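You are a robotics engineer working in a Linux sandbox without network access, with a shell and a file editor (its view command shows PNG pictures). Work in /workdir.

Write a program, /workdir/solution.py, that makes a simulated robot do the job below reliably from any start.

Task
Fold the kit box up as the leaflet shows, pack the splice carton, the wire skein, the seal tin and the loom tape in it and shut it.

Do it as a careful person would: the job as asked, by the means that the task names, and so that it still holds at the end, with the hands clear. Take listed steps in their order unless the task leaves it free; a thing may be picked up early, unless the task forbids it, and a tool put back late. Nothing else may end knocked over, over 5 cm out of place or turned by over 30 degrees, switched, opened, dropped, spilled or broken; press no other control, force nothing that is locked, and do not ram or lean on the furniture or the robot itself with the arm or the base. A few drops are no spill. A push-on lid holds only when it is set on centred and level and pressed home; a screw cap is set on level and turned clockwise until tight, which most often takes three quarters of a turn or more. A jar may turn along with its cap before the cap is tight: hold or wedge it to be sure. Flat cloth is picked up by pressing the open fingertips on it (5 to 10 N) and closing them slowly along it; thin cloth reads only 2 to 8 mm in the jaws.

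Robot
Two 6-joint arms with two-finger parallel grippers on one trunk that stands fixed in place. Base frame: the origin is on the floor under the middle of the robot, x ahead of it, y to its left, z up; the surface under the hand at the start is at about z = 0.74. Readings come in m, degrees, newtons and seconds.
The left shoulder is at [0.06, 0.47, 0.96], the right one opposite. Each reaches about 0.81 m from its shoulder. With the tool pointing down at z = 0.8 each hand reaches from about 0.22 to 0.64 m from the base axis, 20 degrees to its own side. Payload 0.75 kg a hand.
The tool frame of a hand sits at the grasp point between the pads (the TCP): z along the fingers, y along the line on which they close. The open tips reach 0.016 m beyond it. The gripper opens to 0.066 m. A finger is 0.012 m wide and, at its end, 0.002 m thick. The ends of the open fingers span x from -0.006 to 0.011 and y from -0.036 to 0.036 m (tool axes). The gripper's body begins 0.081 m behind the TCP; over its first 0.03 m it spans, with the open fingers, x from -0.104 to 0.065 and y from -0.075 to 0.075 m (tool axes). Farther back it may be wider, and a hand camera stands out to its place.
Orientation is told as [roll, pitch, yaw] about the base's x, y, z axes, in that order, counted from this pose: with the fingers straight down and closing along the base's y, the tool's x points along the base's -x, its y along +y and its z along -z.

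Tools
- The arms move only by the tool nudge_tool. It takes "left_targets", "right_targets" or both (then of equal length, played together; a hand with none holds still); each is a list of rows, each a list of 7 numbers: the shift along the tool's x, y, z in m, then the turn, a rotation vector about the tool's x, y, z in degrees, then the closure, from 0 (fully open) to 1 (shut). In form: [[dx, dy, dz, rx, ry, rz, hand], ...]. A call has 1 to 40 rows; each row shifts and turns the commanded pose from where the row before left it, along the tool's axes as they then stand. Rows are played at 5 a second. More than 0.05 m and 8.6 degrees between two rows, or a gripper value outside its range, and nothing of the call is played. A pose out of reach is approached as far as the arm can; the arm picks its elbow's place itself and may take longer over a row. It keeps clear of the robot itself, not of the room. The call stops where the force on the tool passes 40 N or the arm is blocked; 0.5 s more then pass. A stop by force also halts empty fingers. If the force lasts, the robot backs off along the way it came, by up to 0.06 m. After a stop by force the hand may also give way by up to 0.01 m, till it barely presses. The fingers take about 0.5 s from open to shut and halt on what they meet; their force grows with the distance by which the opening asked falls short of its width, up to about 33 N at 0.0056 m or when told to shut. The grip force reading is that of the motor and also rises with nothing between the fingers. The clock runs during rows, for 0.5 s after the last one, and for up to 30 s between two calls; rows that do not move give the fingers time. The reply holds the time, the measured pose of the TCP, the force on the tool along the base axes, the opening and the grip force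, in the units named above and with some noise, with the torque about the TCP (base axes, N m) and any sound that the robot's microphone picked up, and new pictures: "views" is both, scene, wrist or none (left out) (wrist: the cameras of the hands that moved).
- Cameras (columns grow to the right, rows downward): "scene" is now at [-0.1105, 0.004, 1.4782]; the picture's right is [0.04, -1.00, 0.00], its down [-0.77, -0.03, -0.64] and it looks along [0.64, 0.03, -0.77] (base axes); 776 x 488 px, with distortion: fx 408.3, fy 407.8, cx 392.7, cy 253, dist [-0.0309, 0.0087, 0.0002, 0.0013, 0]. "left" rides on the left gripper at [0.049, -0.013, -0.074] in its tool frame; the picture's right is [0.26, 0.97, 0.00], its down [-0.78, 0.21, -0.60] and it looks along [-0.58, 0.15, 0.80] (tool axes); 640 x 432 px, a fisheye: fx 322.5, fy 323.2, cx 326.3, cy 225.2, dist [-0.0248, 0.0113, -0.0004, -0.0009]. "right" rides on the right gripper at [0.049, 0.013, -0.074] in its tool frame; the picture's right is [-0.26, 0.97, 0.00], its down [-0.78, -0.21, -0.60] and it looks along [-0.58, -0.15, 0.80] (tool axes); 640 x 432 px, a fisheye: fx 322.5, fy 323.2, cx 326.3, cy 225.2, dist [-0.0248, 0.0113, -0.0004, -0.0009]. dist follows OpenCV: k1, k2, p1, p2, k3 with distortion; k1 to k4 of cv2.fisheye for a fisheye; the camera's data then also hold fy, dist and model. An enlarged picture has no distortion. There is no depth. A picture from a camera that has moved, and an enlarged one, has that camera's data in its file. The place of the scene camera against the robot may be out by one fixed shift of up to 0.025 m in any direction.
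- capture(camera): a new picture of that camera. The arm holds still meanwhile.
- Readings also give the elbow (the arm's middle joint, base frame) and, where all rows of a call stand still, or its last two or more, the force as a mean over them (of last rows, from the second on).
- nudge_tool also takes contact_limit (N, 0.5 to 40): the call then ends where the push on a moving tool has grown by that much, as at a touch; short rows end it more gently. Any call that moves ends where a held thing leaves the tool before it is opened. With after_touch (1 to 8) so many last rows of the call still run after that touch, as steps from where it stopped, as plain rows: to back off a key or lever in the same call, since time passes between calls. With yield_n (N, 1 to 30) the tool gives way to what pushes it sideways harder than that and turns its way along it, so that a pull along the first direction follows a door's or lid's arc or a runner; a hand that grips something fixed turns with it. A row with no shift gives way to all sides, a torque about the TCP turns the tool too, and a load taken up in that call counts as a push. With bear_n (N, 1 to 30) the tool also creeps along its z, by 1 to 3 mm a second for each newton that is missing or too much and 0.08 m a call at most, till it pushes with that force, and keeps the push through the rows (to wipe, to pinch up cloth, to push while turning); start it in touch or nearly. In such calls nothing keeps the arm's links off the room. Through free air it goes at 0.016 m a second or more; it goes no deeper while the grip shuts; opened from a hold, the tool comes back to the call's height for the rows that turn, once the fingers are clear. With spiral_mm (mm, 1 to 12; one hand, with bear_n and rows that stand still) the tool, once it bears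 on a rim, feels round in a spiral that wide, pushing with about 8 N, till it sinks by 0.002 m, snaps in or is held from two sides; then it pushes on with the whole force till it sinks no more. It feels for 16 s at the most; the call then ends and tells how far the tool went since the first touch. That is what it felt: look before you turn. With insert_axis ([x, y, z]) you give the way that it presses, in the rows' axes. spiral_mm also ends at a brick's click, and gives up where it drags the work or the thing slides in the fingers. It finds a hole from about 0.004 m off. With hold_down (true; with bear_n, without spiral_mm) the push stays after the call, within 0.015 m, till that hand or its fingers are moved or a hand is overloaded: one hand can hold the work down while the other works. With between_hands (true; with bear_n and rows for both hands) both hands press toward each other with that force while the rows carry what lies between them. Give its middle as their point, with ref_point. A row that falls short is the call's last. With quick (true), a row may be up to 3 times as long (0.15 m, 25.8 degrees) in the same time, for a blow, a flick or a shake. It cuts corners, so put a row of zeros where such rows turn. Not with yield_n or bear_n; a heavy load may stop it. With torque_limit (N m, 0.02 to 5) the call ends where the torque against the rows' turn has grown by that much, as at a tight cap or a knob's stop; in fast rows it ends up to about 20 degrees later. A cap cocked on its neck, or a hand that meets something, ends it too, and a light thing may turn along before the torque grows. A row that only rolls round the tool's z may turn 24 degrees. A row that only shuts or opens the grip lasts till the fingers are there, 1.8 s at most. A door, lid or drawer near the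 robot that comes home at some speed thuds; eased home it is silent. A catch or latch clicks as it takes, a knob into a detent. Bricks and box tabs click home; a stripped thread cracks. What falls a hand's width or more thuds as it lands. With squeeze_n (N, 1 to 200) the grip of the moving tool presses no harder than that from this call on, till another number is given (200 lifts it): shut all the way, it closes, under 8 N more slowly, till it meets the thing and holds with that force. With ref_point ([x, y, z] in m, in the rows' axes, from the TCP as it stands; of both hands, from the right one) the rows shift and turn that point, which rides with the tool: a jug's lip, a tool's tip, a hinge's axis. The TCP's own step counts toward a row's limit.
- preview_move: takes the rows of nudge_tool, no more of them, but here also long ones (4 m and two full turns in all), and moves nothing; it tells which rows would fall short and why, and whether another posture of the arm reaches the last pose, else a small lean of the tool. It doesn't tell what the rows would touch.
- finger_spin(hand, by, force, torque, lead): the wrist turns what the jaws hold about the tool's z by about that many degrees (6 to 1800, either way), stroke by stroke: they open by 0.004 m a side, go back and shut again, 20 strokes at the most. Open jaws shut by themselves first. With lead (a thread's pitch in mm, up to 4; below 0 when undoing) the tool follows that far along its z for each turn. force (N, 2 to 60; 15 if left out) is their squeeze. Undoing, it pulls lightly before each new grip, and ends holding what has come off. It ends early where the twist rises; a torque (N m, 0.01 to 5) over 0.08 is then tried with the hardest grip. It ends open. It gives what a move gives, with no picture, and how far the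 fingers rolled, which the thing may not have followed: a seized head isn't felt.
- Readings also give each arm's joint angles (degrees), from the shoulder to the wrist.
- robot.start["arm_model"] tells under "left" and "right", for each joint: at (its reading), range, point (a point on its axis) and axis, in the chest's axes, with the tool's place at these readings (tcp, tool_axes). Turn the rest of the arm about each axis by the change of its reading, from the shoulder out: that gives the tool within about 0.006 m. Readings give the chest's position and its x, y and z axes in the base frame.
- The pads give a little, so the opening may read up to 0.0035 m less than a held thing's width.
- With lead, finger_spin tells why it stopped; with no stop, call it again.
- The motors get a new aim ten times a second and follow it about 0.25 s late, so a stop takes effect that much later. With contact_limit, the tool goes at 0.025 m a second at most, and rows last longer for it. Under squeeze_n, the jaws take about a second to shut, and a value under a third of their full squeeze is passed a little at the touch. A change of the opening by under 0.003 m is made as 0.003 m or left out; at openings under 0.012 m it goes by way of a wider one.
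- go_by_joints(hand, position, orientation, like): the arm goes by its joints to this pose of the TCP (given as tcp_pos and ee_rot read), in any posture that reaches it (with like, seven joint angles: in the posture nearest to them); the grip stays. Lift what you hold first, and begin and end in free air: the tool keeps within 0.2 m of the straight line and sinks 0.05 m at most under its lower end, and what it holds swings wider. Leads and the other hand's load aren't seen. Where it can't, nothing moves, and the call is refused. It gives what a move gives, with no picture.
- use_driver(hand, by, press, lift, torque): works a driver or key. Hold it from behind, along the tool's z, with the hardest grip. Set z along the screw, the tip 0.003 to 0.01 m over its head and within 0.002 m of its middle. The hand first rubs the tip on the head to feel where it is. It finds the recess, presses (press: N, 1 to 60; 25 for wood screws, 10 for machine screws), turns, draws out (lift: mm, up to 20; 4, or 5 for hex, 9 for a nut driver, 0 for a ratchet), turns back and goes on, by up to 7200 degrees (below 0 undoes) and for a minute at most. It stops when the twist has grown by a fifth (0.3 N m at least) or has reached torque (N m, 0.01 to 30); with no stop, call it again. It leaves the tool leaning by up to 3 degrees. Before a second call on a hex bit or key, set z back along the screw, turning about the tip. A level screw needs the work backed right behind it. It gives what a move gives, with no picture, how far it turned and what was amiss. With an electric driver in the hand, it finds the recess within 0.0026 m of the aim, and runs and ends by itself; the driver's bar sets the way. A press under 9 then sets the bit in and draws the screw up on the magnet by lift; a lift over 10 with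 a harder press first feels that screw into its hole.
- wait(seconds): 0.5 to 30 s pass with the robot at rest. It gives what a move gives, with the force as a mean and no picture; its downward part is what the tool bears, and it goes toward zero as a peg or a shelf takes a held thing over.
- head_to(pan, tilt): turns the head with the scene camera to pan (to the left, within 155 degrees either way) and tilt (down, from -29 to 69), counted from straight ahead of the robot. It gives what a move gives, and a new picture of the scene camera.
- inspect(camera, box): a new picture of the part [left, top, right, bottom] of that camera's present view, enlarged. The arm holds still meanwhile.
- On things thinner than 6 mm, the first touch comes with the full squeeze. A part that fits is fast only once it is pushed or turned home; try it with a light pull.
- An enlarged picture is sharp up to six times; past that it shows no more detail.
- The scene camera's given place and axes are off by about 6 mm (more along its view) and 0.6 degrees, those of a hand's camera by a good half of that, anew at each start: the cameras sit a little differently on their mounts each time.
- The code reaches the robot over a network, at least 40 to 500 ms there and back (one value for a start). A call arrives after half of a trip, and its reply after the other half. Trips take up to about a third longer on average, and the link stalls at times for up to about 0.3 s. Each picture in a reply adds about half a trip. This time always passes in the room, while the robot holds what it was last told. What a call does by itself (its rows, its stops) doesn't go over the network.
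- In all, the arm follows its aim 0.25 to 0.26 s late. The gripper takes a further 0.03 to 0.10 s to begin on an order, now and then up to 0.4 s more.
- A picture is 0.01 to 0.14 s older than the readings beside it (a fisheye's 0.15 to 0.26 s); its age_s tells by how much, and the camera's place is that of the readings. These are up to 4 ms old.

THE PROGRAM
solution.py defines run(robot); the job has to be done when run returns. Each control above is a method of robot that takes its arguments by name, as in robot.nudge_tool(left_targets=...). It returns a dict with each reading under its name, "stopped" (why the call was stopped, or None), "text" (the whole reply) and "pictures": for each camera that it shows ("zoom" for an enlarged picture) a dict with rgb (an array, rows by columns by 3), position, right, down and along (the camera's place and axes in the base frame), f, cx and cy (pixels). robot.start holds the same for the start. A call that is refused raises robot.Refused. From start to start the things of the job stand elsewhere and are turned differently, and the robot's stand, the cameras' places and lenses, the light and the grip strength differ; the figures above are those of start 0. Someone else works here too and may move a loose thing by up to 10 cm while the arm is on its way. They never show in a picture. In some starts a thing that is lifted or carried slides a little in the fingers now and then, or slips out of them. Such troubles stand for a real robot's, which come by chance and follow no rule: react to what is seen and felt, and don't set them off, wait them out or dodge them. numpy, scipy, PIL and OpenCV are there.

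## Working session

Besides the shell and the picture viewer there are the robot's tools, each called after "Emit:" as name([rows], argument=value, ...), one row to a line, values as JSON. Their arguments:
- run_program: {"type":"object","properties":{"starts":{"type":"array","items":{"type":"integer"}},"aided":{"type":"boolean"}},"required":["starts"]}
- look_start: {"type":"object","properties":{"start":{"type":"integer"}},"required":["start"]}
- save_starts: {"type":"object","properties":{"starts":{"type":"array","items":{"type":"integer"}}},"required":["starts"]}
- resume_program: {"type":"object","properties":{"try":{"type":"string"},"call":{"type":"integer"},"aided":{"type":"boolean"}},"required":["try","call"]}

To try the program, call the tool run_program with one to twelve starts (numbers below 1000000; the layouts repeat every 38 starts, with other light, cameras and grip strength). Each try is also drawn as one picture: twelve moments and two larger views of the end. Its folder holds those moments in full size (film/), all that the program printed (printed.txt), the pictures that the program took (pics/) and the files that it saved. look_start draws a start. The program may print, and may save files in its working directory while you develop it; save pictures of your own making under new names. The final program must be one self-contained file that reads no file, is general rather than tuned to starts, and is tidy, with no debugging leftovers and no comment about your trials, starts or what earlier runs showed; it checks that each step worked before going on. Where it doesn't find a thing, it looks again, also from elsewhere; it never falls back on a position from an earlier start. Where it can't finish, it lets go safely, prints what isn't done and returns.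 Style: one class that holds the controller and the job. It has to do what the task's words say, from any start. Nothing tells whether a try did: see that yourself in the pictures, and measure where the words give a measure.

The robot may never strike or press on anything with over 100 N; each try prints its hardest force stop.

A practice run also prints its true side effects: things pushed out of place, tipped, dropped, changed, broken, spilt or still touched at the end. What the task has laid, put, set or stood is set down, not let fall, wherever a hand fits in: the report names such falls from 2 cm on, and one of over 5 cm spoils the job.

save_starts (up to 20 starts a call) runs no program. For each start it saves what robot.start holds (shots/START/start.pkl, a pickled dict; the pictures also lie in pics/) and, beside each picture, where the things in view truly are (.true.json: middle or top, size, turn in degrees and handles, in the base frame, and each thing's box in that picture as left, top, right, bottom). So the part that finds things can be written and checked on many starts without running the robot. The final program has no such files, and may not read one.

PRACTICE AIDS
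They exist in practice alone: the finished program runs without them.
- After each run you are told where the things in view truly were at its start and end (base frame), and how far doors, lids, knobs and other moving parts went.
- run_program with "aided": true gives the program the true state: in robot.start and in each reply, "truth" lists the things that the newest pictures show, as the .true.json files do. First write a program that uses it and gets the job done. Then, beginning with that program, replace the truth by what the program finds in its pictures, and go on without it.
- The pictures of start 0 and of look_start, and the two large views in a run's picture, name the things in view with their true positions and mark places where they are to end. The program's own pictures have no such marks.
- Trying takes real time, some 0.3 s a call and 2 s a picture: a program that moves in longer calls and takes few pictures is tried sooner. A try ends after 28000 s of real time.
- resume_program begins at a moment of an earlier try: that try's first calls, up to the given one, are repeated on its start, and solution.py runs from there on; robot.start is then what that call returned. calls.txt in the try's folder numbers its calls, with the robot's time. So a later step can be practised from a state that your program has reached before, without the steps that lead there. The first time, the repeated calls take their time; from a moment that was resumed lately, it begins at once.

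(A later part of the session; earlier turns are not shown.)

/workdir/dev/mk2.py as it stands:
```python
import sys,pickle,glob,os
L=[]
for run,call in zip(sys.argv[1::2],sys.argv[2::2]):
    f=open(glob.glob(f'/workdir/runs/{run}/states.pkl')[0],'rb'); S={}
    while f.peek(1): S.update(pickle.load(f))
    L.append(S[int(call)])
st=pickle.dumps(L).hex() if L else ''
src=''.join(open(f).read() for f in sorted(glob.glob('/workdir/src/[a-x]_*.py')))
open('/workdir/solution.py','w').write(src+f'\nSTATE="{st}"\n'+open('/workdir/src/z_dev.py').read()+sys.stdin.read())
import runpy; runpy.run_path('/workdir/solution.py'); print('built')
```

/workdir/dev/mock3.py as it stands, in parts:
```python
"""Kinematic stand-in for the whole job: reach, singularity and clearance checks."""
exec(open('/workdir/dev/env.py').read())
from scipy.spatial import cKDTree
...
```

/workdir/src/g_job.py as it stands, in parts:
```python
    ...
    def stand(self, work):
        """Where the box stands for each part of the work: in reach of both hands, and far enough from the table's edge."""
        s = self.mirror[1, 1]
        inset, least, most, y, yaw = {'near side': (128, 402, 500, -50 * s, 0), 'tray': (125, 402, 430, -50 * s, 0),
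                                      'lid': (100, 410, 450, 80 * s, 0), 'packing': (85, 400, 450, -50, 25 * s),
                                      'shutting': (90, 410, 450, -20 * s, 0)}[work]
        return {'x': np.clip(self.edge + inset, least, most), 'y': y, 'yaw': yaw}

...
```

```bash
cd /workdir && cat src/c_motion.py src/d_look.py
```

```text
class BoxJob:
    """The controller and the job. A step that goes amiss raises RuntimeError."""

    def __init__(self, robot):
        self.robot, self.reading = robot, robot.start
        self.arm = {}
        for hand in HANDS:
            model = robot.start['arm_model'][hand]
            points = 1000 * np.array([model['point'][1], model['point'][3], model['point'][5], model['tcp']])
            self.arm[hand] = Arm(points[0] + 1000 * np.array(robot.start['chest position']),
                                 *np.linalg.norm(np.diff(points, axis=0), axis=1))
        self.offset = {hand: np.zeros(6) for hand in HANDS}  # true joint angles less read ones
        self.mount = {'scene': np.zeros(6)}  # shift and turn: the scene camera's error, the others' place on the tool
        self.aim = {hand: self.at_rest(hand, OPEN) for hand in HANDS}
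        self.box = {'x': 0.0, 'y': 0.0, 'yaw': 0.0, **FLAT}  # as it is taken to be
        self.seen = dict(self.box)  # as it was last seen
        self.mirror = np.eye(3)
        self.clicks = 0
        self.scene = self.table = self.edge = None  # the whole scene, and what it tells of the table
        self.leaflet = GRID[-1, :, 0]
        self.places = {}  # x, y and yaw of each thing, in the base frame
        self.carried = None  # the thing that was lifted and has not been set down
        self.front, self.rear = 'right', 'left'  # the hands at the front wall's end and at the lid's

    # ------------------------------------------------------------------------------ controller

    def read_joints(self, hand):
        axes = Rotation.from_euler('xyz', self.reading[hand + '_ee_rot'], degrees=True).as_matrix() @ tool(0)
        return inverse(self.arm[hand], 1000 * np.array(self.reading[hand + '_tcp_pos']) + axes @ TIP, axes)

    def at_rest(self, hand, gap):
        """The aim of an arm that was told to stay where it stands."""
        joints = self.read_joints(hand)
        return Aim(joints, gap, NONE, joints, 0, 0)

    def frame(self, box=None):
        """Axes and origin of the box frame in the base frame."""
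        box = box or self.box
        return turn(Z * box['yaw']) @ self.mirror, np.array([box['x'], box['y'], TABLE_Z])

    def joints_for(self, hand, way):
        axes, origin = self.frame()
        return inverse(self.arm[hand], origin + axes @ way.point, axes @ way.axes @ self.mirror) - self.offset[hand]

    def way_of(self, hand, joints=None):
        """The hand's aim, or its pose at these joint readings, as a waypoint in the box frame."""
        axes, origin = self.frame()
        tip, held, _ = forward(self.arm[hand], (self.aim[hand].joints if joints is None else joints) + self.offset[hand])
        return Way(axes.T @ (tip - origin), axes.T @ held @ self.mirror, self.aim[hand].gap, axes.T @ self.aim[hand].force)

    def local(self, points):
        """Points of the base frame in the box frame."""
        axes, origin = self.frame()
        return (points - origin) @ axes

    def where(self, hand):
        return self.way_of(hand, self.read_joints(hand)).point

    def at_leaflet(self, points):
        """Whether any point of the base frame reaches the leaflet, which leans back."""
        return (points[:, 0] - 0.55 * (points[:, 2] - TABLE_Z) > np.interp(points[:, 1], GRID[0, :, 1], self.leaflet)).any()

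    def line(self, hand, ways, pace=10, start=None):
        """Rows of joints, opening and force that lead straight through the waypoints, pace mm a row."""
        last, rows = start or self.way_of(hand), []
        for way in ways:
            swing = turn_vector(way.axes @ last.axes.T)
            count = int(max(np.linalg.norm(way.point - last.point) / pace, np.linalg.norm(swing) / 6,
                            np.linalg.norm(way.force - last.force) / 5)) + 1
            for t in np.arange(1, count + 1) / count:
                between = Way(last.point + t * (way.point - last.point), turn(t * swing) @ last.axes, way.gap)
                force = self.frame()[0] @ (last.force + t * (way.force - last.force))
                rows.append((self.joints_for(hand, between), way.gap, force))
            last = way
        return rows

    def swing(self, hand, joints, gap, start=None, track=None):
        """Rows that lead through free air by the joints. The fingertips keep to a straight line or a given track,
        and rise where the gripper would meet the box or the leaflet."""
        def bring(between, aim):
            for _ in range(3):
                tip, axes, jacobian = forward(arm, between + self.offset[hand])
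                lever = jacobian[:, :3]
                between[:3] += np.linalg.solve(lever.T @ lever + 900 * np.eye(3), lever.T @ (aim - tip)) / DEG
            return axes

        arm, path = self.arm[hand], np.linspace(self.aim[hand].joints if start is None else start, joints, 25)
        tips = np.linspace(*(forward(arm, path[end] + self.offset[hand])[0] for end in (0, -1)), 25)
        if track is not None:
            tips = self.frame()[1] + track @ self.frame()[0].T
        box, held = np.vstack(self.on_box(self.box, FACES)), []
        for i, (tip, between) in enumerate(zip(tips, path)):
            held.append(bring(between, tip))
            while 0 < i < 24 and (fouls(Way(tip, held[-1], gap), box, 70) or self.at_leaflet(tip + BODY @ held[-1].T)):
                tip += 8 * Z
            bring(between, tip)
        steps = [max(np.linalg.norm(shift) / 36, np.linalg.norm(turn_vector(a.T @ b)) / 7, abs(change).max() / 12, 1e-6)
                 for shift, a, b, change in zip(np.diff(tips, axis=0), held, held[1:], np.diff(path, axis=0))]
        cost = np.cumsum([0, *steps])
        return [(np.array([np.interp(c, cost, angles) for angles in path.T]), gap, NONE) for c in sweep(0, cost[-1], 1)]

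    def row(self, hand, joints, gap, force):
        """One row for the robot. The aim leads by the joints' friction and by what the force bends them."""
        arm, last = self.arm[hand], self.aim[hand]
        tip, axes, jacobian = forward(arm, joints + self.offset[hand])
        if (joints < JOINT_LOW).any() or (joints > JOINT_HIGH).any() or (tip + BODY @ axes.T)[:, 2].min() < TABLE_Z + 8:
            raise RuntimeError(f'the {hand} arm does not reach')
        push = jacobian.T @ force / STIFFNESS
        sense = np.clip(last.sense + 15 * (joints + push - last.joints - last.push), -1, 1)
        sent = joints + push + lag(arm, joints, sense)
        tip, axes, _ = forward(arm, last.sent)
        while True:
            new_tip, new_axes, _ = forward(arm, sent)
            shift, swing = axes.T @ (new_tip - new_axes @ TIP - tip + axes @ TIP), turn_vector(axes.T @ new_axes)
            if np.linalg.norm(shift) < 49 and np.linalg.norm(swing) < 8.5:
                break
            sent = sent + (last.sent - sent) / 8
        self.aim[hand] = Aim(joints, gap, force, sent, sense, push)
        return [float(v) for v in (*shift / 1000, *swing, np.clip(1 - gap / OPEN, 0, 1))]

    def play(self, paths, settle=0, loaded=False, **options):
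        """Plays each hand's rows, and then as many still ones as settle says."""
        first, count = 0, max(map(len, paths.values())) + settle
        while first < count:
            last, before = min(count, first + 40), dict(self.aim)
            try:
                self.hear(self.robot.nudge_tool(**options, **{
                    hand + '_targets': [self.row(hand, *rows[min(i, len(rows) - 1)]) for i in range(first, last)]
                    for hand, rows in paths.items()}))
            except (RuntimeError, self.robot.Refused):
                self.aim = before
                raise
            stopped = self.reading['stopped'] or ''
            if stopped or 'now the measured' in self.reading['text']:
                slipped = re.search(r'row (\d+).*left the tool', stopped)  # as a wall that gives way does, too
                self.aim.update({hand: self.at_rest(hand, self.aim[hand].gap) for hand in HANDS})
                if loaded or not slipped:
                    raise RuntimeError(f'a move was cut short ({stopped})')
                last = first + max(1, int(slipped[1]) - 2)
                paths = {**{hand: [aim[:3]] for hand, aim in before.items()}, **paths}
            first = last

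    def hear(self, reading):
        self.reading = reading
        self.clicks += sum(sounds.count('click') for sounds in re.findall('heard:.*', reading['text']))

    def move(self, hand, ways, pace=10, settle=0, **options):
        self.play({hand: self.line(hand, ways, pace)}, settle, **options)

    def bear(self, hand, ways):
        """Goes through waypoints that press down, at the height at which the fingers are found to rest."""
        sunk = 0
        for way in ways:
            self.move(hand, [way._replace(point=way.point + sunk * Z)])
            sunk = np.clip(self.where(hand)[2] - way.point[2], -8, 8)

    def follow(self, ways, change, pace=20, settle=0):
        """Changes the box's place and creases step by step. ways gives each hand's waypoint for the box as it is."""
        start = dict(self.box)

        def rows_at(share):
            self.box.update({key: start[key] + share * (end - start[key]) for key, end in change.items()})
            return [(self.joints_for(hand, way()), way().gap, self.frame()[0] @ way().force) for hand, way in ways.items()]

        count = 1
        for hand, *rows in zip(ways, *map(rows_at, np.linspace(0, 1, 5))):
            tips, axes, _ = zip(*(forward(self.arm[hand], row[0]) for row in rows))
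            count = max(count, np.linalg.norm(np.diff(tips, axis=0), axis=1).sum() / pace,
                        sum(np.linalg.norm(turn_vector(a.T @ b)) for a, b in zip(axes, axes[1:])) / 7)
        self.play(dict(zip(ways, zip(*map(rows_at, sweep(0, 1, 1 / count))))), settle)

    def approach(self, hand, way, back):
        """Goes through the air to a place back from the waypoint, then straight to it."""
        self.play({hand: self.swing(hand, self.joints_for(hand, way._replace(point=way.point + back)), way.gap)}, 1)
        self.trim(hand)
        self.move(hand, [way], 20)

    def trim(self, hand):
        """A stop shifts the robot's commanded pose. A hand at rest in free air shows by how much."""
        aim, miss = self.aim[hand], np.linalg.norm(self.where(hand) - self.way_of(hand).point)
        if 2.5 < miss < 20:
            self.aim[hand] = aim._replace(sent=aim.sent + (1 - 1.5 / miss) * (self.read_joints(hand) - aim.joints))

    def withdraw(self, hand, *shifts, gap=None):
        """Eases off and draws the hand back by one shift after the other."""
        way = self.way_of(hand)
        self.move(hand, [Way(way.point + shift, way.axes, way.gap if gap is None else gap)
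                         for shift in np.cumsum([NONE, *shifts], axis=0)], 25)

    def park(self, *hands, aside=0):
        """Takes the hands out of the camera's view of the table."""
        rests = {hand: np.array([(aside - 8) * (1 if hand == 'left' else -1), -78, 90, 0, 75, 0.0]) for hand in hands}
        paths = {hand: self.swing(hand, rest, self.aim[hand].gap) for hand, rest in rests.items() if abs(rest - self.aim[hand].joints).max() > 2}
        if paths:
            self.play(paths)

    def wait(self, seconds):
        self.hear(self.robot.wait(seconds=seconds))

    # --------------------------------------------------------------------------------- looking

    def scene_view(self, picture):
        told = as_told(picture)
        return View(picture, told.position + self.mount['scene'][:3], turn(self.mount['scene'][3:]) @ told.axes)

    def hand_view(self, hand, picture, joints):
        tip, axes, _ = forward(self.arm[hand], joints + self.offset[hand])
        return View(picture, tip + axes @ self.mount[hand][:3], axes @ turn(self.mount[hand][3:]))

    def fit_errors(self, scene, shots, place):
        """Finds the joints' and the cameras' errors with which all pictures show the blank's outline in one place."""
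        edges = {hand: [card_edges(picture) for picture, _ in shots[hand]] for hand in HANDS}
        lines = [card_edges(scene, 1000), *edges['left'], *edges['right']]
        told, corners = {}, {}
        for hand in HANDS:
            poses = [(as_told(picture), *forward(self.arm[hand], joints)) for picture, joints in shots[hand]]
            told[hand] = np.median([np.r_[(view.position - tip) @ axes, turn_vector(axes.T @ view.axes)]
                                    for view, tip, axes, _ in poses], axis=0)
            corners[hand] = tip_corners([picture for picture, _ in shots[hand]], told[hand])

        def misses(values):
            moved, (self.mount['scene'], *errors) = place + values[:3], values[3:].reshape(5, 6)
            views = [self.scene_view(scene)]
            for hand, offset, mount in zip(HANDS, errors[::2], errors[1::2]):
                aim = told[hand][3:] + mount[3:]
                self.offset[hand], self.mount[hand] = offset, np.r_[seen_from(corners[hand] @ turn(aim).T) + mount[:3], aim]
                views += [self.hand_view(hand, *shot) for shot in shots[hand]]
            points = [onto_plane(view.position, seen @ view.axes.T, CARD) for view, seen in zip(views, lines)]
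            blur = [np.ones(len(points[0]))] + [np.maximum(((on - view.position) ** 2).sum(1) / 250 ** 2, 1)
                                                for view, on in zip(views[1:], points[1:])]
            return off_blank((np.vstack(points) - moved * (1, 1, 0)) @ turn(Z * moved[2])) / np.concatenate(blur)

        spread = np.array([40, 40, 4] + [15, 15, 15, 0.6, 0.6, 0.6] + [1.2, 0.3, 0.5, 3, 3, 3, 0.5, 0.5, 0.5, 0.4, 0.4, 0.4] * 2)
        values, miss = robust_fit(misses, spread, np.r_[np.geomspace(50, 1.5, 14), 1.5, 1.5])
        if np.median(abs(miss)) > 1.2:
            raise RuntimeError('the pictures of the blank do not agree')
        return place + values[:3]

    def on_box(self, box, shapes):
        """Where points of the panels, given as on the flat blank, lie in the base frame."""
        axes, origin = self.frame(box)
        return [origin + (points @ rotation.T + shift) @ axes.T
                for points, (rotation, shift) in zip(shapes.values(), (panel_frame(box, name) for name in shapes))]

    def fit_box(self, view, creases):
        """Fits the box's place and these creases to its outline and its dark cut edges.
        Returns the share of the box at which the picture and the fit disagree."""
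        def likeness(box):
            if not all(-25 * (name in EARS) - 6 < box[name] < 125 for name in creases):
                return -np.inf
            return (evidence[covered(view, self.on_box(box, SLABS))].sum()
                    + 70 * sample(seams, project(view, np.vstack(self.on_box(box, RIMS)))).sum()
                    - sum(min(abs(box[name] - self.box[name]), 20) for name in creases))

        masks, pixel = colours(view.picture), np.linalg.norm(self.frame()[1] - view.position) / view.picture['f']
        evidence = np.where(masks['card'], 1, np.where(masks['dark'], 0, -1)).astype('f4') * pixel ** 2
        seams = cv2.morphologyEx(masks['light'], cv2.MORPH_BLACKHAT, np.ones((int(3 / pixel) * 2 + 1,) * 2))
        seams = cv2.GaussianBlur(np.clip(seams - 0.1, 0, 0.6) * ~masks['table'], (0, 0), 1.5 / pixel)
        slides = [{'x': 0.5}, {'y': 0.5}, {'yaw': 0.2}]
        folds = [{name: 1} for name in creases] + [{first: 1, second: -1} for chain in (FRONT, COVER)
                                                   for first, second in combinations(chain, 2) if {first, second} <= set(creases)]
        rounds = [*((slides, step, 3) for step in (48, 24, 12, 6)), (folds, 4, 8), (slides + folds, 4, 3), (slides + folds, 2, 3),
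                  (folds, 3, 30), *((slides + folds, step, 2) for step in (3, 2, 1, 1, 0.5))]
        guesses = [self.box, {**self.box, **{name: self.seen[name] for name in creases}}]
        self.box = max((climb(likeness, guess, rounds) for guess in guesses[guesses[0] == guesses[1]:]), key=likeness)
        self.seen = dict(self.box)
        cover, (_, patches) = covered(view, self.on_box(self.box, SLABS)), cv2.connectedComponents(masks['card'].astype('u1'))
        things = covered(view, [solid(THINGS[name].body, place) for name, place in self.places.items()])
        return np.where(cover, masks['table'] & ~things, masks['card'] & np.isin(patches, patches[cover])).sum() / cover.sum()

    def zoom(self, points, margin):
        """An enlarged view of the part of the scene that holds these points."""
        pixels = project(self.scene, points)
        part = np.clip([pixels.min(0) - margin, pixels.max(0) + margin], 0, self.scene.picture['rgb'].shape[1::-1])
        return self.scene_view(self.robot.inspect(camera='scene', box=[int(v) for v in part.ravel()])['pictures']['zoom'])

    def look(self, *creases):
        """Measures the box's place and these creases. Where the box is not well in view, it looks again."""
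        for margin, limit in ((18, 0.03), (60, 0), (18, 0.05)):
            view = self.zoom(np.vstack(self.on_box(self.box, SLABS)), margin)
            wrong = self.fit_box(view, creases)
            cover = covered(view, self.on_box(self.box, SLABS))
            if wrong < limit and cover.sum() == cover[3:-3, 3:-3].sum():
                return
        raise RuntimeError('the box does not look as it should')

    def calibrate(self):
        """Finds the blank and views it with all cameras, which tells their errors and those of the arms."""
        self.park(*HANDS)
        self.scene = as_told(self.robot.head_to(pan=0, tilt=52)['pictures']['scene'])
        seen, *place = find_blank(self.scene)
        if seen < 0.6:
            raise RuntimeError('the blank is not in sight')
        blank = np.vstack(self.on_box({**FLAT, **dict(zip(('x', 'y', 'yaw'), place))}, SLABS))
        scene, shots = self.zoom(blank, 15).picture, {hand: [] for hand in HANDS}
        middle = np.clip(place[1] + 120 * cos(place[2]), -60, 60)
        for x, y, z, yaw, lean_x, lean_y in SURVEY:
            self.play({hand: self.swing(hand, inverse(self.arm[hand], np.array([x, middle - s * y, TABLE_Z + z]),
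                                                      tool(s * yaw, lean_x, s * lean_y)), OPEN)
                       for hand, s in zip(HANDS, (-1, 1))}, 2, views='wrist')
            for hand in HANDS:
                shots[hand].append((self.reading['pictures'][hand], self.read_joints(hand)))
        self.park(*HANDS)
        self.box.update(zip(('x', 'y', 'yaw'), self.fit_errors(scene, shots, np.array(place))))
        if cos(self.box['yaw']) < 0:
            self.mirror, self.front, self.rear = np.diag([1.0, -1, 1]), 'left', 'right'
            self.box['yaw'] = self.box['yaw'] % 360 - 180
        self.scene = self.scene_view(self.scene.picture)
        self.map_table()

    def map_table(self):
        """Finds the table's near edge and, for each y, the x at which the leaflet stands."""
        masks = {colour: from_above(self.scene, mask) > 0.5 for colour, mask in colours(self.scene.picture).items()}
        x, y, _ = np.moveaxis(GRID, -1, 0)
        top = (masks['table'] | masks['card'])[:, abs(y[0]) < 400].mean(1)
        self.edge = x[(top < 0.5) & (x[:, 0] < self.box['x']), 0].max(initial=x.min())
        _, patches = cv2.connectedComponents((masks['white'] & (x > self.box['x'])).astype('u1'))
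        leaflet = patches == 1 + np.bincount(patches.ravel(), minlength=2)[1:].argmax()
        self.leaflet = minimum_filter1d(np.where(leaflet, x, x.max()).min(0), 15)
        self.table = (x > self.edge) & (x < self.leaflet) & (abs(y) < 500)

    def table_views(self):
        """The table, part by part from the scene camera, and then from the hands."""
        for y in (-440, 0, 440):
            yield self.zoom(solid(Shape(560, 560, 0, 0, True), (490, y, 0)), 0)
        for hand in HANDS:
            yield self.hand_view(hand, self.robot.capture(camera=hand)['pictures'][hand], self.read_joints(hand))

    def find_things(self):
        """Looks for the four things. Those not seen, it seeks with the arms elsewhere."""
        self.places = {}
        for aside in (0, 25, -25):
            self.park(*HANDS, aside=aside)
            for view in self.table_views():
                found = {name: find_thing(view, name) for name in THINGS if name not in self.places}
                self.places.update({name: place for name, place in found.items() if place is not None})
                if len(self.places) == len(THINGS):
                    return
        raise RuntimeError('not in sight: ' + ', '.join(name for name in THINGS if name not in self.places))
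```

```bash
cd /workdir && cat src/e_fold.py src/f_things.py
```

```text
    # --------------------------------------------------------------------------------- folding

    def hold(self, hand, x, y, axes, force=11):
        """Presses a point of the blank flat on the table with the shut fingers."""
        name = 'lid' if y > PANELS['lid'].hinge[1] else 'floor'
        arc = [on_panel({key: angle * share for key, angle in self.box.items()}, name, np.array([x, y, CARD / 2]))
               for share in np.linspace(1, 0, 6 if name == 'lid' else 1)]
        self.approach(hand, Way(arc[0] + 12 * Z, axes, 0), 90 * Z)
        self.move(hand, [Way(point, axes, 0) for point in arc] + [Way(arc[-1], axes, 0, -force * Z)])

    def touch_down(self, hand, way):
        """Feels for the table at the waypoint. Returns how far from it the fingers came to rest."""
        for height in (0, -3, -6, -9, -12):
            self.move(hand, [way._replace(point=way.point + height * Z)], 4)
            miss = self.where(hand) - way.point
            if miss[2] - height > 3.5:
                return miss
        raise RuntimeError('the fingers did not meet the table')

    def slide_to_end(self, hand, name, x, axes):
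        """Slides a fingertip along the table up to the end of a panel. It goes on a circle round the shoulder:
        pushed away from the shoulder, it digs in or rides over. Returns that end, and how far off it was met."""
        panel, (frame, origin) = PANELS[name], self.frame()
        out, end = panel.out, panel.hinge * Y + panel.depth * panel.out + x * X
        slide = unit(frame.T @ np.cross(Z, origin + frame @ end - self.arm[hand].shoulder))
        slide *= -np.sign(slide @ out)
        run_up = 8.5 * slide / (slide @ out)
        self.approach(hand, by_finger(end + run_up + 14 * Z, axes, out), 70 * Z)
        miss = self.touch_down(hand, by_finger(end + run_up, axes, out))
        self.move(hand, [by_finger(end + miss, axes, out, 4 * slide + up * Z) for up in sweep(-2.6, -1, 0.3)], 4)
        miss[:2] = (self.where(hand) - by_finger(end, axes, out).point)[:2]
        return end, miss

    def scoop_ear(self, hand, name, x):
        """Rubs the end of a flat ear up with a fingertip until its crease takes a set."""
        panel, axes, rise = PANELS[name], tool(0, 0, 12), 54
        out, (end, miss) = panel.out, self.slide_to_end(hand, name, x, axes)

        def way(arc, share=1.0):
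            rotation, shift = panel_frame({**FLAT, name: arc / panel.depth / DEG}, name)
            return by_finger(rotation @ (end - CARD / 2 * Z) + shift + miss, axes, out,
                             share * rotation @ (min(arc / 19, 1.3) * Z - 5 * out))

        self.move(hand, [way(arc) for arc in (0, 0, 1, 2, 4, 6, 9, 12, 15, *sweep(15, rise, 5))], settle=2)
        self.move(hand, [way(rise * (1 + 2 * share) / 3, share) for share in sweep(1, 0, 0.2)])
        self.withdraw(hand, 20 * out, 40 * Z)
        self.box[name] = 24

    def scoop_front(self, hand):
        """Rubs the end of the inner wall up. The fingertip rolls over its corner, which lifts the edge off the table."""
        def axes(arc):
            return (turn(Z * np.interp(arc, (16, 20), (-7, 8))) @ turn(X * np.interp(arc, (4, 16), (10, 22)))
                    @ turn(Y * np.interp(arc, (4, 16), (-2, 28))) @ tool(0))

        def way(arc, share=1.0):
            rotation, shift = panel_frame({**FLAT, 'front wall': arc / 100 / DEG}, 'inner wall')
            off = miss - 6 * (axes(arc) - axes(0))[:, 0] - np.clip((arc - 30) / 6, 0, 10) * Z
            return by_finger(rotation @ (end - CARD / 2 * Z) + shift + off, axes(arc), -Y,
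                             share * rotation @ (min(arc / 12, 2.4) * Z + np.interp(arc, (20, 70), (6, 3)) * Y))

        end, miss = self.slide_to_end(hand, 'inner wall', 0, axes(0))
        for arcs in ([0, 0, 1, 2, 4], sweep(4, 16, 2.1), [18, 20], [25, 30, 35], sweep(35, 110, 6)):
            self.move(hand, [way(arc) for arc in arcs])
        self.move(hand, [way(110 * (1 + 2 * share) / 3, share) for share in sweep(1, 0, 0.2)])
        self.withdraw(hand, -25 * Y, 40 * Z)
        self.box['front wall'] = 23

    def lever_side(self, hand, side, ear):
        """Slides a finger under the scooped ear, pinches it and levers the side off the table with it."""
        out, rest, angle = PANELS[side].out, self.box[side], 52
        spot, axes = PANELS[ear].hinge + 2 * out - 26 * Y, turn(X * 45) @ tool(0, -10 * out[0])

        def way(fold, gap, force=0):
            roll = turn(np.cross(out, Z) * fold)
            point = on_panel({**self.box, ear: 45, side: fold}, ear, spot)
            return Way(point, roll @ axes, gap, force * roll @ unit(2 * Z - out))

        self.approach(hand, by_finger(spot - 48 * Y + 7 * Z, axes, -Y, gap=40), 30 * Z - 10 * Y)
        self.move(hand, [by_finger(spot - 12 * Y + 7 * Z, axes, -Y, gap=40),
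                         by_finger(way(rest, 0).point - 6 * Z, axes, -Y, gap=26), way(rest, 14)] + [way(rest, 0)] * 3)
        self.move(hand, [way(fold, 0, 3) for fold in sweep(rest, angle, 5)] + [way(angle, 0, 3)] * 10)
        self.move(hand, [way(fold, 0) for fold in sweep(angle, angle / 2, 5)] + [way(angle / 2, 30)] * 2)
        self.withdraw(hand, -60 * way(angle / 2, 0).axes[:, 2])
        self.box.update({side: 25, ear: 23})

    def pinch(self, name, point, axes, gap=0, force=NONE):
        """The waypoint that rides on a panel, given as on the flat blank."""
        rotation, shift = panel_frame(self.box, name)
        return Way(rotation @ point + shift, rotation @ axes, gap, rotation @ force)

    def bend(self, hand, name, point, axes, bent, sprung):
        """Pinches a panel that stands in the air, takes the creases to the angles in bent, and lets go at sprung."""
        grip = partial(self.pinch, name, point, axes)
        clear = 400 - point[1]
        self.approach(hand, grip(50), -clear * grip().axes[:, 2])
        self.move(hand, [grip()], settle=2)
        self.follow({hand: grip}, bent, settle=8)
        self.follow({hand: grip}, sprung)
        self.withdraw(hand, NONE, -clear * grip().axes[:, 2], gap=40)

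    def push_over(self, hand, name, along, stance, angle):
        """Pushes a half-raised panel on past upright with one finger and keeps it there while its crease yields.
        stance lists the panel's angle and, for each, the tool's yaw and leans."""
        panel, rest = PANELS[name], self.box[name]
        foot, bite = panel.hinge + along + CARD / 2 * Z, 12
        folds, *leans = np.transpose(stance)

        def way(fold, force, back=0):
            axes = tool(*(np.interp(fold, folds, values) for values in leans))
            up = cos(fold) * panel.out + sin(fold) * Z
            ahead = cos(fold) * Z - sin(fold) * panel.out
            point = foot + panel.depth * up - bite * (Z if fold < 90 else up) - CARD / 2 * ahead
            if fold < 90:
                ahead = (cos(fold) * Z / 2 - panel.out) / (cos(fold) ** 2 / 2 + sin(fold))
            back += 6 * abs(axes[:, 0] @ panel.out)
            return by_finger(point + back * panel.out, axes, panel.out, force * ahead, 56)

        def resistance(fold):
            return min(5 * (fold - rest), 90 + fold / 2) / (panel.depth - bite * (fold > 90))

        self.approach(hand, way(rest, 0, 12), 80 * Z)
        for part in np.array_split(np.r_[rest, sweep(rest, angle, 8)], 5):
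            self.move(hand, [way(fold, resistance(fold)) for fold in part])
        for _ in range(2):  # the last degrees take force: the ears meet the flat walls
            self.move(hand, [way(angle, 11)._replace(point=self.where(hand))], 3)
        self.wait(6)
        self.move(hand, [way(fold, resistance(angle) * (fold - 90) / (angle - 90)) for fold in sweep(angle, 90, 12)])
        self.withdraw(hand, 70 * Z)
        self.box[name] = 82

    def push_ear(self, hand, name, axes, angle):
        """Sweeps an ear of a standing side inward by its end, with the shut fingers, and keeps it there."""
        panel, rest = PANELS[name], self.box[name]
        spot = panel.hinge + (panel.depth - 9) * panel.out + 4 * np.sign(panel.hinge[0]) * X

        def way(fold, force=0.0):
            rotation, shift = panel_frame({**self.box, name: fold}, name)
            return Way(rotation @ (spot - 10 * Z) + shift, axes, 0, force * rotation[:, 2])

        self.approach(hand, way(rest - 16), 80 * Z)
        for folds in (sweep(rest - 16, rest + 35, 12), sweep(rest + 35, angle, 12)):
            self.move(hand, [way(fold, np.clip((fold - rest) / 20, 0, 1.5)) for fold in folds], 12)
            if np.linalg.norm(self.where(hand) - self.way_of(hand).point) > 12:
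                raise RuntimeError(f'the {name} is caught')
        self.wait(2.5)
        self.move(hand, [way(fold) for fold in sweep(angle, 60, 20)], 18)
        self.withdraw(hand, 80 * Z)
        self.box[name] = 0.57 * angle

    def roll_front(self, hand):
        """Stands the scooped front wall up and rolls its inner wall over the ears. One finger leads the inner wall
        near its end and draws it back as it presses, lest the front wall wedge the ears. The other backs the front wall."""
        def raising(fold, force, back=0):
            end = on_panel({'front wall': fold, 'wall top': 0, 'inner wall': 0}, 'inner wall', -196 * Y - 2 * Z)
            return leading(end[1] - back, end[2] - np.interp(fold, (50, 80), (16, 10)), 25, min(fold, 46), force * Y)

        def leading(y, z, lean, gap, force=NONE):
            return by_finger(y * Y + z * Z, tool(0, 0, lean), Y, force, gap)

        rest = self.box['front wall']
        if self.box['wall top'] + self.box['inner wall'] < 40:
            self.approach(hand, raising(rest, 0, 12), 30 * Z - 10 * Y)
            self.move(hand, [raising(rest, 0), *(raising(fold, 1) for fold in sweep(rest, 90, 8)),
                             leading(-82, 89, 30, 46, 2 * Y), leading(-67, 79, 35, 50, Y - Z)])
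        else:
            self.approach(hand, leading(-130, 72, 35, OPEN), 40 * Z - 10 * Y)
        self.move(hand, [leading(-53, 62, 35, 50, -2 * Z)], 6)
        for again in range(3):
            for y, z, back in ((-60, 58, 7), (-63, 52, 3), (-63, 46, 1)):
                self.move(hand, [leading(y - again * back, z, 35, 50, -2 * Y - 3.5 * Z)], 6)
            if self.where(hand)[2] < self.way_of(hand).point[2] + 4.5:
                break
            self.move(hand, [leading(-80, 70, 35, 50, -Z)], 6, settle=3)  # ears that prop the wall up spring back
        else:
            raise RuntimeError('the front wall wedges the ears')
        self.move(hand, [leading(-57, 36, 32, 50, -3 * Z)], 4)
        self.move(hand, [leading(-61, 28, 24, 42, -3 * Z)], 4, settle=2)
        self.move(hand, [leading(-70, 18, 15, 30, -2 * Z), leading(-71, 10, 0, 28, -2 * Z)], 5)

    def seat_tabs(self, hand):
        """Squeezes the double wall low down, so that the tabs ride over the floor. Downward strokes, first with
        a light squeeze and then with firmer ones, draw them into their slots."""
        def way(height, gap, push=0):
            return Way(-93 * Y + height * Z, tool(0), gap, -push * Z)

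        def pinch(height, squeezes):
            """Tries the squeezes, with a growing lift that unloads the tabs. Returns the one that shuts the wall."""
            for lift, squeeze in enumerate(squeezes):
                self.move(hand, [way(height, 0, -min(lift, 3))], settle=6, squeeze_n=squeeze)
                if self.reading[hand + '_finger_gap'] < 0.0098:
                    break
            return squeeze

        self.move(hand, [way(10, 20)])
        pinch(9, [200] * 10)
        for height, squeezes in ((36, (5, 8, 12, 17)), (33, (12, 17)), (36, (17, 17)), (33, (17, 22))):
            self.move(hand, [way(14, 15)] * 2 + [way(height, 15)])
            self.move(hand, [way(14, 0, min(pinch(height, squeezes), 10))], 2, settle=1)
            if self.clicks:
                break
        self.move(hand, [way(14, 28)], settle=3, squeeze_n=200)
        self.withdraw(hand, 70 * Z)
        self.box.update(dict.fromkeys(FRONT, 90 if self.clicks else 70))

    def press_wall(self, hand):
        """Presses the top of the double wall level."""
        way = Way(-89.5 * Y + 52 * Z, tool(90), 50)
        self.approach(hand, way._replace(point=way.point + 10 * Z), 30 * Z)
        self.move(hand, [way._replace(force=-push * Z) for push in (5, 10, 21)], settle=6)
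        self.withdraw(hand, 70 * Z)

    def grip_front(self):
        """Takes the box by its double wall."""
        self.approach(self.front, WALL_GRIP._replace(gap=28), 60 * Z)
        self.move(self.front, [WALL_GRIP], settle=3)
        if not 0.005 < self.reading[self.front + '_finger_gap'] < 0.012:
            raise RuntimeError('the fingers missed the front wall')

    def leave_box(self, work):
        """Slides the box, held by its double wall, to where it stands for that work, and lets go."""
        self.follow({self.front: lambda: WALL_GRIP}, self.stand(work), 12, 1)
        self.withdraw(self.front, NONE, NONE, 70 * Z, gap=28)
        self.park(self.front)

    def raise_lid(self):
        """One hand tips the box up so that a finger of the other gets under the flap and stands the back wall up."""
        def tipped(angle=0):
            roll, edge = turn(X * angle), PANELS['front wall'].hinge
            return Way(edge + roll @ (WALL_GRIP.point - edge), roll @ WALL_GRIP.axes, 0, -2 * Z)

        def lifting(back=0):
            slope = self.box['back wall'] + self.box['lid']
            return by_finger(on_panel(self.box, 'flap', np.array([0, 340 + back, 5])),
                             tool(0, 0, np.interp(slope, (35, 100), (-55, -25))), Y, gap=max(OPEN - slope, 36))

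        ways = {self.front: tipped, self.rear: lifting}
        self.approach(self.rear, lifting(36), 40 * Z)
        self.move(self.front, [tipped(12)])
        self.move(self.rear, [lifting()])
        self.move(self.front, [tipped()])
        self.follow(ways, {'back wall': 15, 'lid': 8})
        self.follow(ways, {**self.stand('lid'), 'back wall': 90})
        self.follow(ways, {'lid': 30}, settle=8)
        self.follow(ways, {'back wall': 42, 'lid': 16})
        self.move(self.rear, [lifting(70)], 25)
        self.box.update({'back wall': 35, 'lid': 12})

    def flatten_wing(self, name, angle):
        """One finger pins the lid on the table, and the other swings round it and lays the wing over."""
        out = PANELS[name].out

        def way(inward, height, force=0, share=0, pinned=18):
            spot = (PANELS[name].hinge @ out - pinned) * out + 327 * Y + CARD / 2 * Z
            pin = on_panel({key: fold * share for key, fold in self.box.items()}, 'lid', spot)
            aside = (pinned - inward) * out + height * Z
            return astride(pin + aside - np.sqrt(OPEN ** 2 - aside @ aside) * Y, pin, -force * Z)

        def laying(fold, force):
            return way(-27 * cos(fold) - 6, min(24, 27 * sin(fold)), force)

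        slope = self.box['back wall'] + self.box['lid']
        self.approach(self.rear, way(-55, 5, 0, 1 + 6 / slope, 9), 50 * Z)
        self.move(self.rear, [way(-55, 5, 0, fold / slope, 9) for fold in sweep(slope, 0, 8)], 16)
        self.bear(self.rear, [way(-44, 4, 8), way(-36, 4, 12), way(-28, 12, 13), way(-20, 19, 13)]
                  + [laying(fold, 13) for fold in sweep(70, angle, 18)])
        self.wait(2)
        self.move(self.rear, [laying(fold, 8) for fold in sweep(angle, 50, 20)])
        self.withdraw(self.rear, 100 * Z - 20 * Y)
        self.box.update({'back wall': 0, 'lid': 3, name: 92})

    def lower_lid(self):
        """One hand backs the front wall. The other swings the lid over and ends astride its crease."""
        def pushing(back=0):
            slope = self.box['back wall'] + self.box['lid']
            far, lean = (np.interp(slope, (70, 93, 120, 140, 160, 180), values)
                         for values in ((170, 35, 50, 56, 59, 63), (55, 55, 55, 48, 32, 13)))
            point = on_panel(self.box, 'lid', PANELS['lid'].hinge + far * Y - (CARD / 2 + back) * Z)
            return by_finger(point, tool(0, 0, -lean), -Y)

        self.approach(self.front, Way(-100 * Y + 25 * Z, tool(0, 0, 45), 0), 40 * Z - 40 * Y)
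        self.approach(self.rear, pushing(15), 90 * Y + 20 * Z)
        for change in ({'back wall': 58, 'lid': 14}, {'back wall': 79, 'lid': 14}, {'back wall': 90, 'lid': 25}, {'lid': 50}, {'lid': 70}):
            self.follow({self.rear: pushing}, change, 14)

    def tuck_flap(self):
        """One hand backs the back wall. The other, astride the flap's crease, turns the flap in and presses the lid home."""
        def effort():
            return np.clip((self.box['flap'] - rest) / 10, 0, 4) * Y

        def top():
            return on_panel(self.box, 'lid', PANELS['flap'].hinge - 25 * Y - CARD / 2 * Z)

        def tucking():
            return astride(on_panel(self.box, 'flap', PANELS['flap'].hinge + 24 * Y - CARD / 2 * Z), top(), effort() - Z)

        def backing():
            return by_finger(98 * Y + 36 * Z, tool(0, 0, -42), Y, -effort())

        rest, ways = self.box['flap'], {self.rear: backing, self.front: tucking}
        self.withdraw(self.front, -50 * Y + 40 * Z, 115 * Z)
        self.box['lid'] = 69
        self.approach(self.front, tucking(), 70 * Z + 28 * Y)
        self.move(self.rear, [backing()])
        self.follow(ways, {'flap': 112}, 3, settle=2)
        self.follow(ways, {'flap': 105, 'lid': 82}, 5, settle=1)
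        self.play({self.rear: self.line(self.rear, [backing()._replace(force=NONE)]),
                   self.front: self.line(self.front, [by_finger(top(), tool(0, 0, 10), Y, -Z, 50)])}, 1)
        self.box.update(lid=90, flap=90)
        self.move(self.front, [by_finger(top(), tool(0, 0, 10), Y, -push * Z, 50) for push in (2, 4)], 6, settle=3)
        self.withdraw(self.rear, 10 * Y + 10 * Z, 80 * Z)
        self.withdraw(self.front, 90 * Z)

    # ---------------------------------------------------------------------------------- things

    def reaches(self, hand, way):
        """Whether the arm takes the waypoint with ease, and clear of the leaflet."""
        joints, (axes, origin) = self.joints_for(hand, way), self.frame()
        return ((joints > JOINT_LOW + 16).all() and (joints < JOINT_HIGH - 4).all() and joints[4] > 18
                and not self.at_leaflet(origin + (way.point + BODY @ way.axes.T) @ axes.T))

    def obstacles(self, but):
        """Points on the box and on the other things, in the box frame."""
        return self.local(np.vstack(self.on_box(self.box, FACES) + [
            solid(THINGS[name].body, place) for name, place in self.places.items() if name != but]))

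    def pressing(self, hand, point, force=0):
        """The waypoint at which the shut fingers press on a point, leaning away from the shoulder as its distance asks."""
        away = (point - self.local(self.arm[hand].shoulder))[:2]
        lean = np.interp(np.linalg.norm(away), (540, 720), (0, 45))
        return Way(point, turn(Z * bearing(away)) @ tool(0, lean), 0, -force * Z)

    def rake(self, hand, name):
        """Draws a thing toward the shoulder, with the fingertips on its top."""
        top = self.local(np.r_[self.places[name][:2], TABLE_Z + THINGS[name].body.top])
        way = self.pressing(hand, top, 4)
        self.approach(hand, self.pressing(hand, top + 12 * Z), 50 * Z)
        self.bear(hand, [way] + [way._replace(point=top + far * unit((self.local(self.arm[hand].shoulder) - top) * (1, 1, 0)))
                                 for far in (20, 45, 70, 95)])
        self.withdraw(hand, 70 * Z)

    def grips(self, hand, name, target, headings):
        """The waypoints at which to take a thing and to set it down, or None. The tool leans along the thing's length."""
        def ways(point, turns, axes, gap):
            each = [Way(point, turn(Z * heading) @ axes, gap) for heading in turns]
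            return [way for way in each if all(self.reaches(hand, way._replace(point=point + up * Z)) for up in (0, 70))]

        def effort(pair):
            first, last = (self.joints_for(hand, way) for way in pair)
            return abs(first - last)[3:].sum() + abs(first[5]) + 500 * sum(fouls(way, obstacles, -3) for way in pair)

        body, (x, y, yaw), obstacles = THINGS[name].body, self.places[name], self.obstacles(name)
        source = self.local(np.array([x, y, TABLE_Z + GRIP_HEIGHT]))
        source[2] += CARD * (abs(source[:2]).max() < 90)
        turns = bearing(turn(Z * yaw)[:, 0] @ self.frame()[0]) + np.arange(0, 360, 180 if body.length > body.width else 15)
        for lean in (0, 7, 14):
            pairs = [pair for axes in (tool(0, lean), tool(180, lean)) for pair in product(
                ways(source, turns, axes, OPEN), ways(target + GRIP_HEIGHT * Z, headings, axes, body.width + 9))]
            if pairs:
                return min(pairs, key=effort)
        return None

    def track(self, hand, name, first, last):
        """The lowest way for a carried thing over the box and the other things, straight or round their far side."""
        obstacles, shoulder, tracks = self.obstacles(name), self.local(self.arm[hand].shoulder), []
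        for aside in (0, 40, 80, 120):
            points = np.linspace(first, last, 25)
            out = (points - shoulder) * (1, 1, 0)
            far = np.linalg.norm(out, axis=1)
            points += out * (np.clip(580 - far, 0, aside * sin(np.linspace(0, 180, 25))) / far)[:, None]
            apart = np.linalg.norm(points[:, None, :2] - obstacles[:, :2], axis=2) - THINGS[name].body.length / 2
            points[:, 2] = np.maximum((obstacles[:, 2] + np.interp(apart, (25, 250), (22, -200))).max(1), 30)
            tracks.append(points)
        return min(tracks, key=lambda points: (points[:, 2] ** 2).mean())

    def aim_at(self, hand, name, target, headings):
        """Brings the hand down over a thing by the hand's own camera, which looks from other heights after a miss.
        Returns the waypoints to take the thing and to set it down."""
        misses, close = 0, False
        for _ in range(9):
            grips = self.grips(hand, name, target, headings)
            if grips is None:
                if np.linalg.norm(self.places[name][:2] - self.arm[hand].shoulder[:2]) < 500:
                    break
                self.rake(hand, name)
                self.find_things()
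                continue
            height = ((30, 45, 60) if close else (90, 120, 65))[misses % 3]
            self.play({hand: self.swing(hand, self.joints_for(hand, backed(grips[0], height)), OPEN)}, 2, views='wrist')
            self.trim(hand)
            view = self.hand_view(hand, self.reading['pictures'][hand], self.read_joints(hand))
            place = find_thing(view, name, self.places[name])
            still = place is not None and np.linalg.norm((place - self.places[name])[:2]) < height / 4
            if place is not None:
                self.places[name] = place
            grips = self.grips(hand, name, target, headings)
            if close and still and grips:
                return grips
            if close:
                self.withdraw(hand, 60 * Z)
            if place is None:
                misses += 1
                self.find_things()
            close = still and grips is not None
        raise RuntimeError(f'the {name} cannot be taken where it lies')

    def carry(self, name, target, headings):
        """Takes a thing with a light grip and sets it down at the target, turned to one of the headings."""
        hand = 'left' if self.places[name][1] > 0 else 'right'
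        take, put = self.aim_at(hand, name, target, headings)
        self.move(hand, [backed(take, 25), take])
        if self.where(hand)[2] > take.point[2] + 7:
            raise RuntimeError(f'the fingers did not pass beside the {name}')
        self.move(hand, [take._replace(gap=0)], settle=5, squeeze_n=THINGS[name].squeeze)
        if not self.holds(hand):
            raise RuntimeError(f'the fingers missed the {name}')
        track = self.track(hand, name, take.point, put.point)
        lift, over = self.line(hand, [Way(track[0], take.axes, 0)], 15), Way(track[-1], put.axes, 0)
        self.carried = name
        self.play({hand: lift + self.swing(hand, self.joints_for(hand, over), 0, lift[-1][0], track)}, loaded=True)
        self.trim(hand)
        self.move(hand, [put._replace(gap=0, force=-Z)], loaded=True)
        self.carried = None
        self.move(hand, [put], settle=3, squeeze_n=200)
        self.withdraw(hand, 75 * Z)
        axes, origin = self.frame()
        self.places[name] = np.r_[(origin + axes @ target)[:2], bearing(axes @ put.axes[:, 0])]
        self.park(hand)

    def holds(self, hand):
        """Whether the shut fingers have one of the things between them."""
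        return self.aim[hand].gap == 0 and self.reading[hand + '_finger_gap'] > 0.025
```

```bash
cd /workdir && python3 - <<'E'
import sys; sys.path.insert(0,'/workdir/dev'); from ed import *
sub('g',"'tray': (125, 402, 430","'tray': (125, 388, 430")
E
time python3 dev/mock3.py
```

```text
0 e=240 l=630 818s ok set rton [ 612 -408]; set kein [618 438]; set tape [ 342 -399]; leave_box:item tin 3
1 e=234 l=627 796s ok set kein [618 354]; set tape [ 549 -399]; leave_box:item tin 3
2 e=237 l=627 832s ok set rton [ 345 -407]; set kein [618 354]; set tape [ 540 -398]; set  tin [ 453 -398]; leave_box:item tin 3
3 e=228 l=621 814s ok set kein [618 417]; set tape [ 342 -399]; set  tin [ 582 -399]; leave_box:item tin 3
4 e=240 l=630 800s ok set rton [ 345 -408]; set kein [618 387]; leave_box:item tin 3
5 e=216 l=621 834s ok set rton [ 528 -408]; set kein [618 417]; set tape [ 345 -399]; set  tin [ 435 -399]; leave_box:item tin 3
6 e=339 l=750 817s ok set kein [660 438]; set tape [ 423 -399]; set  tin [ 612 -398]; leave_box:item tin 2
7 e=294 l=630 771s ok set rton [ 633 -453]; set tape [ 627 -357]; set  tin [ 627 -270]
8 e=291 l=660 787s ok raked splice carton; set rton [ 624 -408]; set kein [648 423]; set tape [ 489 -399]; leave_box:item tin 3
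9 e=240 l=660 800s ok set kein [618 422]; set tape [ 612 -399]; leave_box:item tin 3
10 e=285 l=738 756s ok set kein [642 438]; raked seal tin; leave_box:item tin 3
11 e=213 l=603 837s ok set rton [ 603 -347]; set kein [348 423]; set tape [ 594 -444]; set  tin [ 522 -471]; carry:leaf 3
12 e=243 l=615 802s ok set kein [618 354]; set tape [ 558 -399]; leave_box:item tin 3
13 e=291 l=729 755s ok set kein [648 437]; set tape [ 513 -399]; leave_box:item tin 3
14 e=252 l=633 819s ok set rton [ 627 -408]; set kein [618 383]; set  tin [ 534 -398]; leave_box:item tin 3
15 e=240 l=687 810s ok set kein [618 354]; set  tin [ 624 -399]; leave_box:item tin 3
16 e=282 l=660 747s ok set rton [ 456 -408]; set kein [639 438]; set  tin [ 588 -399]; leave_box:item tin 3
17 e=288 l=717 802s ok rake:sing 12; raked splice carton; set rton [ 624 -408]; set kein [645 410]; set tape [ 363 -399]; set  tin [ 495 -399]; leave_box:item tin 3
18 e=234 l=621 816s ok set rton [ 603 -408]; set kein [618 438]; set  tin [ 483 -399]; leave_box:item tin 3
19 e=288 l=705 770s ok set kein [645 438]; set tape [ 429 -399]; set  tin [ 342 -399]; leave_box:item tin 3
20 e=219 l=600 821s ok set kein [618 438]; set tape [ 522 -399]; set  tin [ 444 -432]; carry:leaf 6; leave_box:item tin 3
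21 e=222 l=624 806s ok set rton [ 438 -408]; set kein [618 354]; leave_box:item tin 3
22 e=240 l=624 798s ok set tape [ 552 -399]; set  tin [ 453 -399]; leave_box:item tin 3
23 e=288 l=630 752s ok set rton [ 453 -408]; set kein [645 438]; leave_box:item tin 3
24 e=237 l=657 800s ok set kein [618 438]; set tape [ 585 -398]; leave_box:item tin 3
25 e=240 l=696 807s ok set rton [ 462 -435]; set kein [618 354]; leave_box:item tin 3
26 e=231 l=645 799s ok set kein [618 375]; set  tin [ 600 -399]; leave_box:item tin 3
27 e=243 l=621 815s ok set rton [ 585 -407]; set kein [618 437]; set tape [ 480 -398]; leave_box:item tin 3
28 e=240 l=663 805s ok set rton [ 465 -408]; set kein [618 353]; leave_box:item tin 3
29 e=234 l=723 786s ok set kein [618 354]; leave_box:item tin 3
30 e=207 l=600 802s ok set kein [618 353]; set  tin [ 549 -399]; lever_side:leaf 6; leave_box:item tin 3
31 e=288 l=735 807s ok rake:sing 12; raked splice carton; set rton [ 624 -408]; set kein [645 437]; set tape [ 528 -398]; set  tin [ 441 -398]; leave_box:item tin 3
32 e=252 l=726 800s ok set kein [618 354]; set  tin [ 588 -399]; leave_box:item tin 3
33 e=285 l=627 806s ok set rton [ 561 -408]; set kein [642 438]; set tape [ 375 -399]; raked seal tin; set  tin [ 468 -399]; leave_box:item tin 3
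34 e=243 l=705 803s ok set kein [618 354]; set  tin [ 612 -399]; leave_box:item tin 3
35 e=243 l=606 784s ok set kein [618 354]; leave_box:item tin 3
36 e=237 l=660 813s ok set rton [ 528 -408]; set kein [618 438]; set tape [ 381 -399]; leave_box:item tin 3
37 e=243 l=684 831s ok set rton [ 519 -408]; set kein [618 438]; set tape [ 342 -399]; set  tin [ 426 -408]; leave_box:item tin 3
real	5m13.650s
user	5m12.580s
sys	0m0.829s
```

```bash
cd /workdir && echo 'def run(robot): Dev(robot).go(patience=4)' | python3 dev/mk2.py
```

```text
built
```

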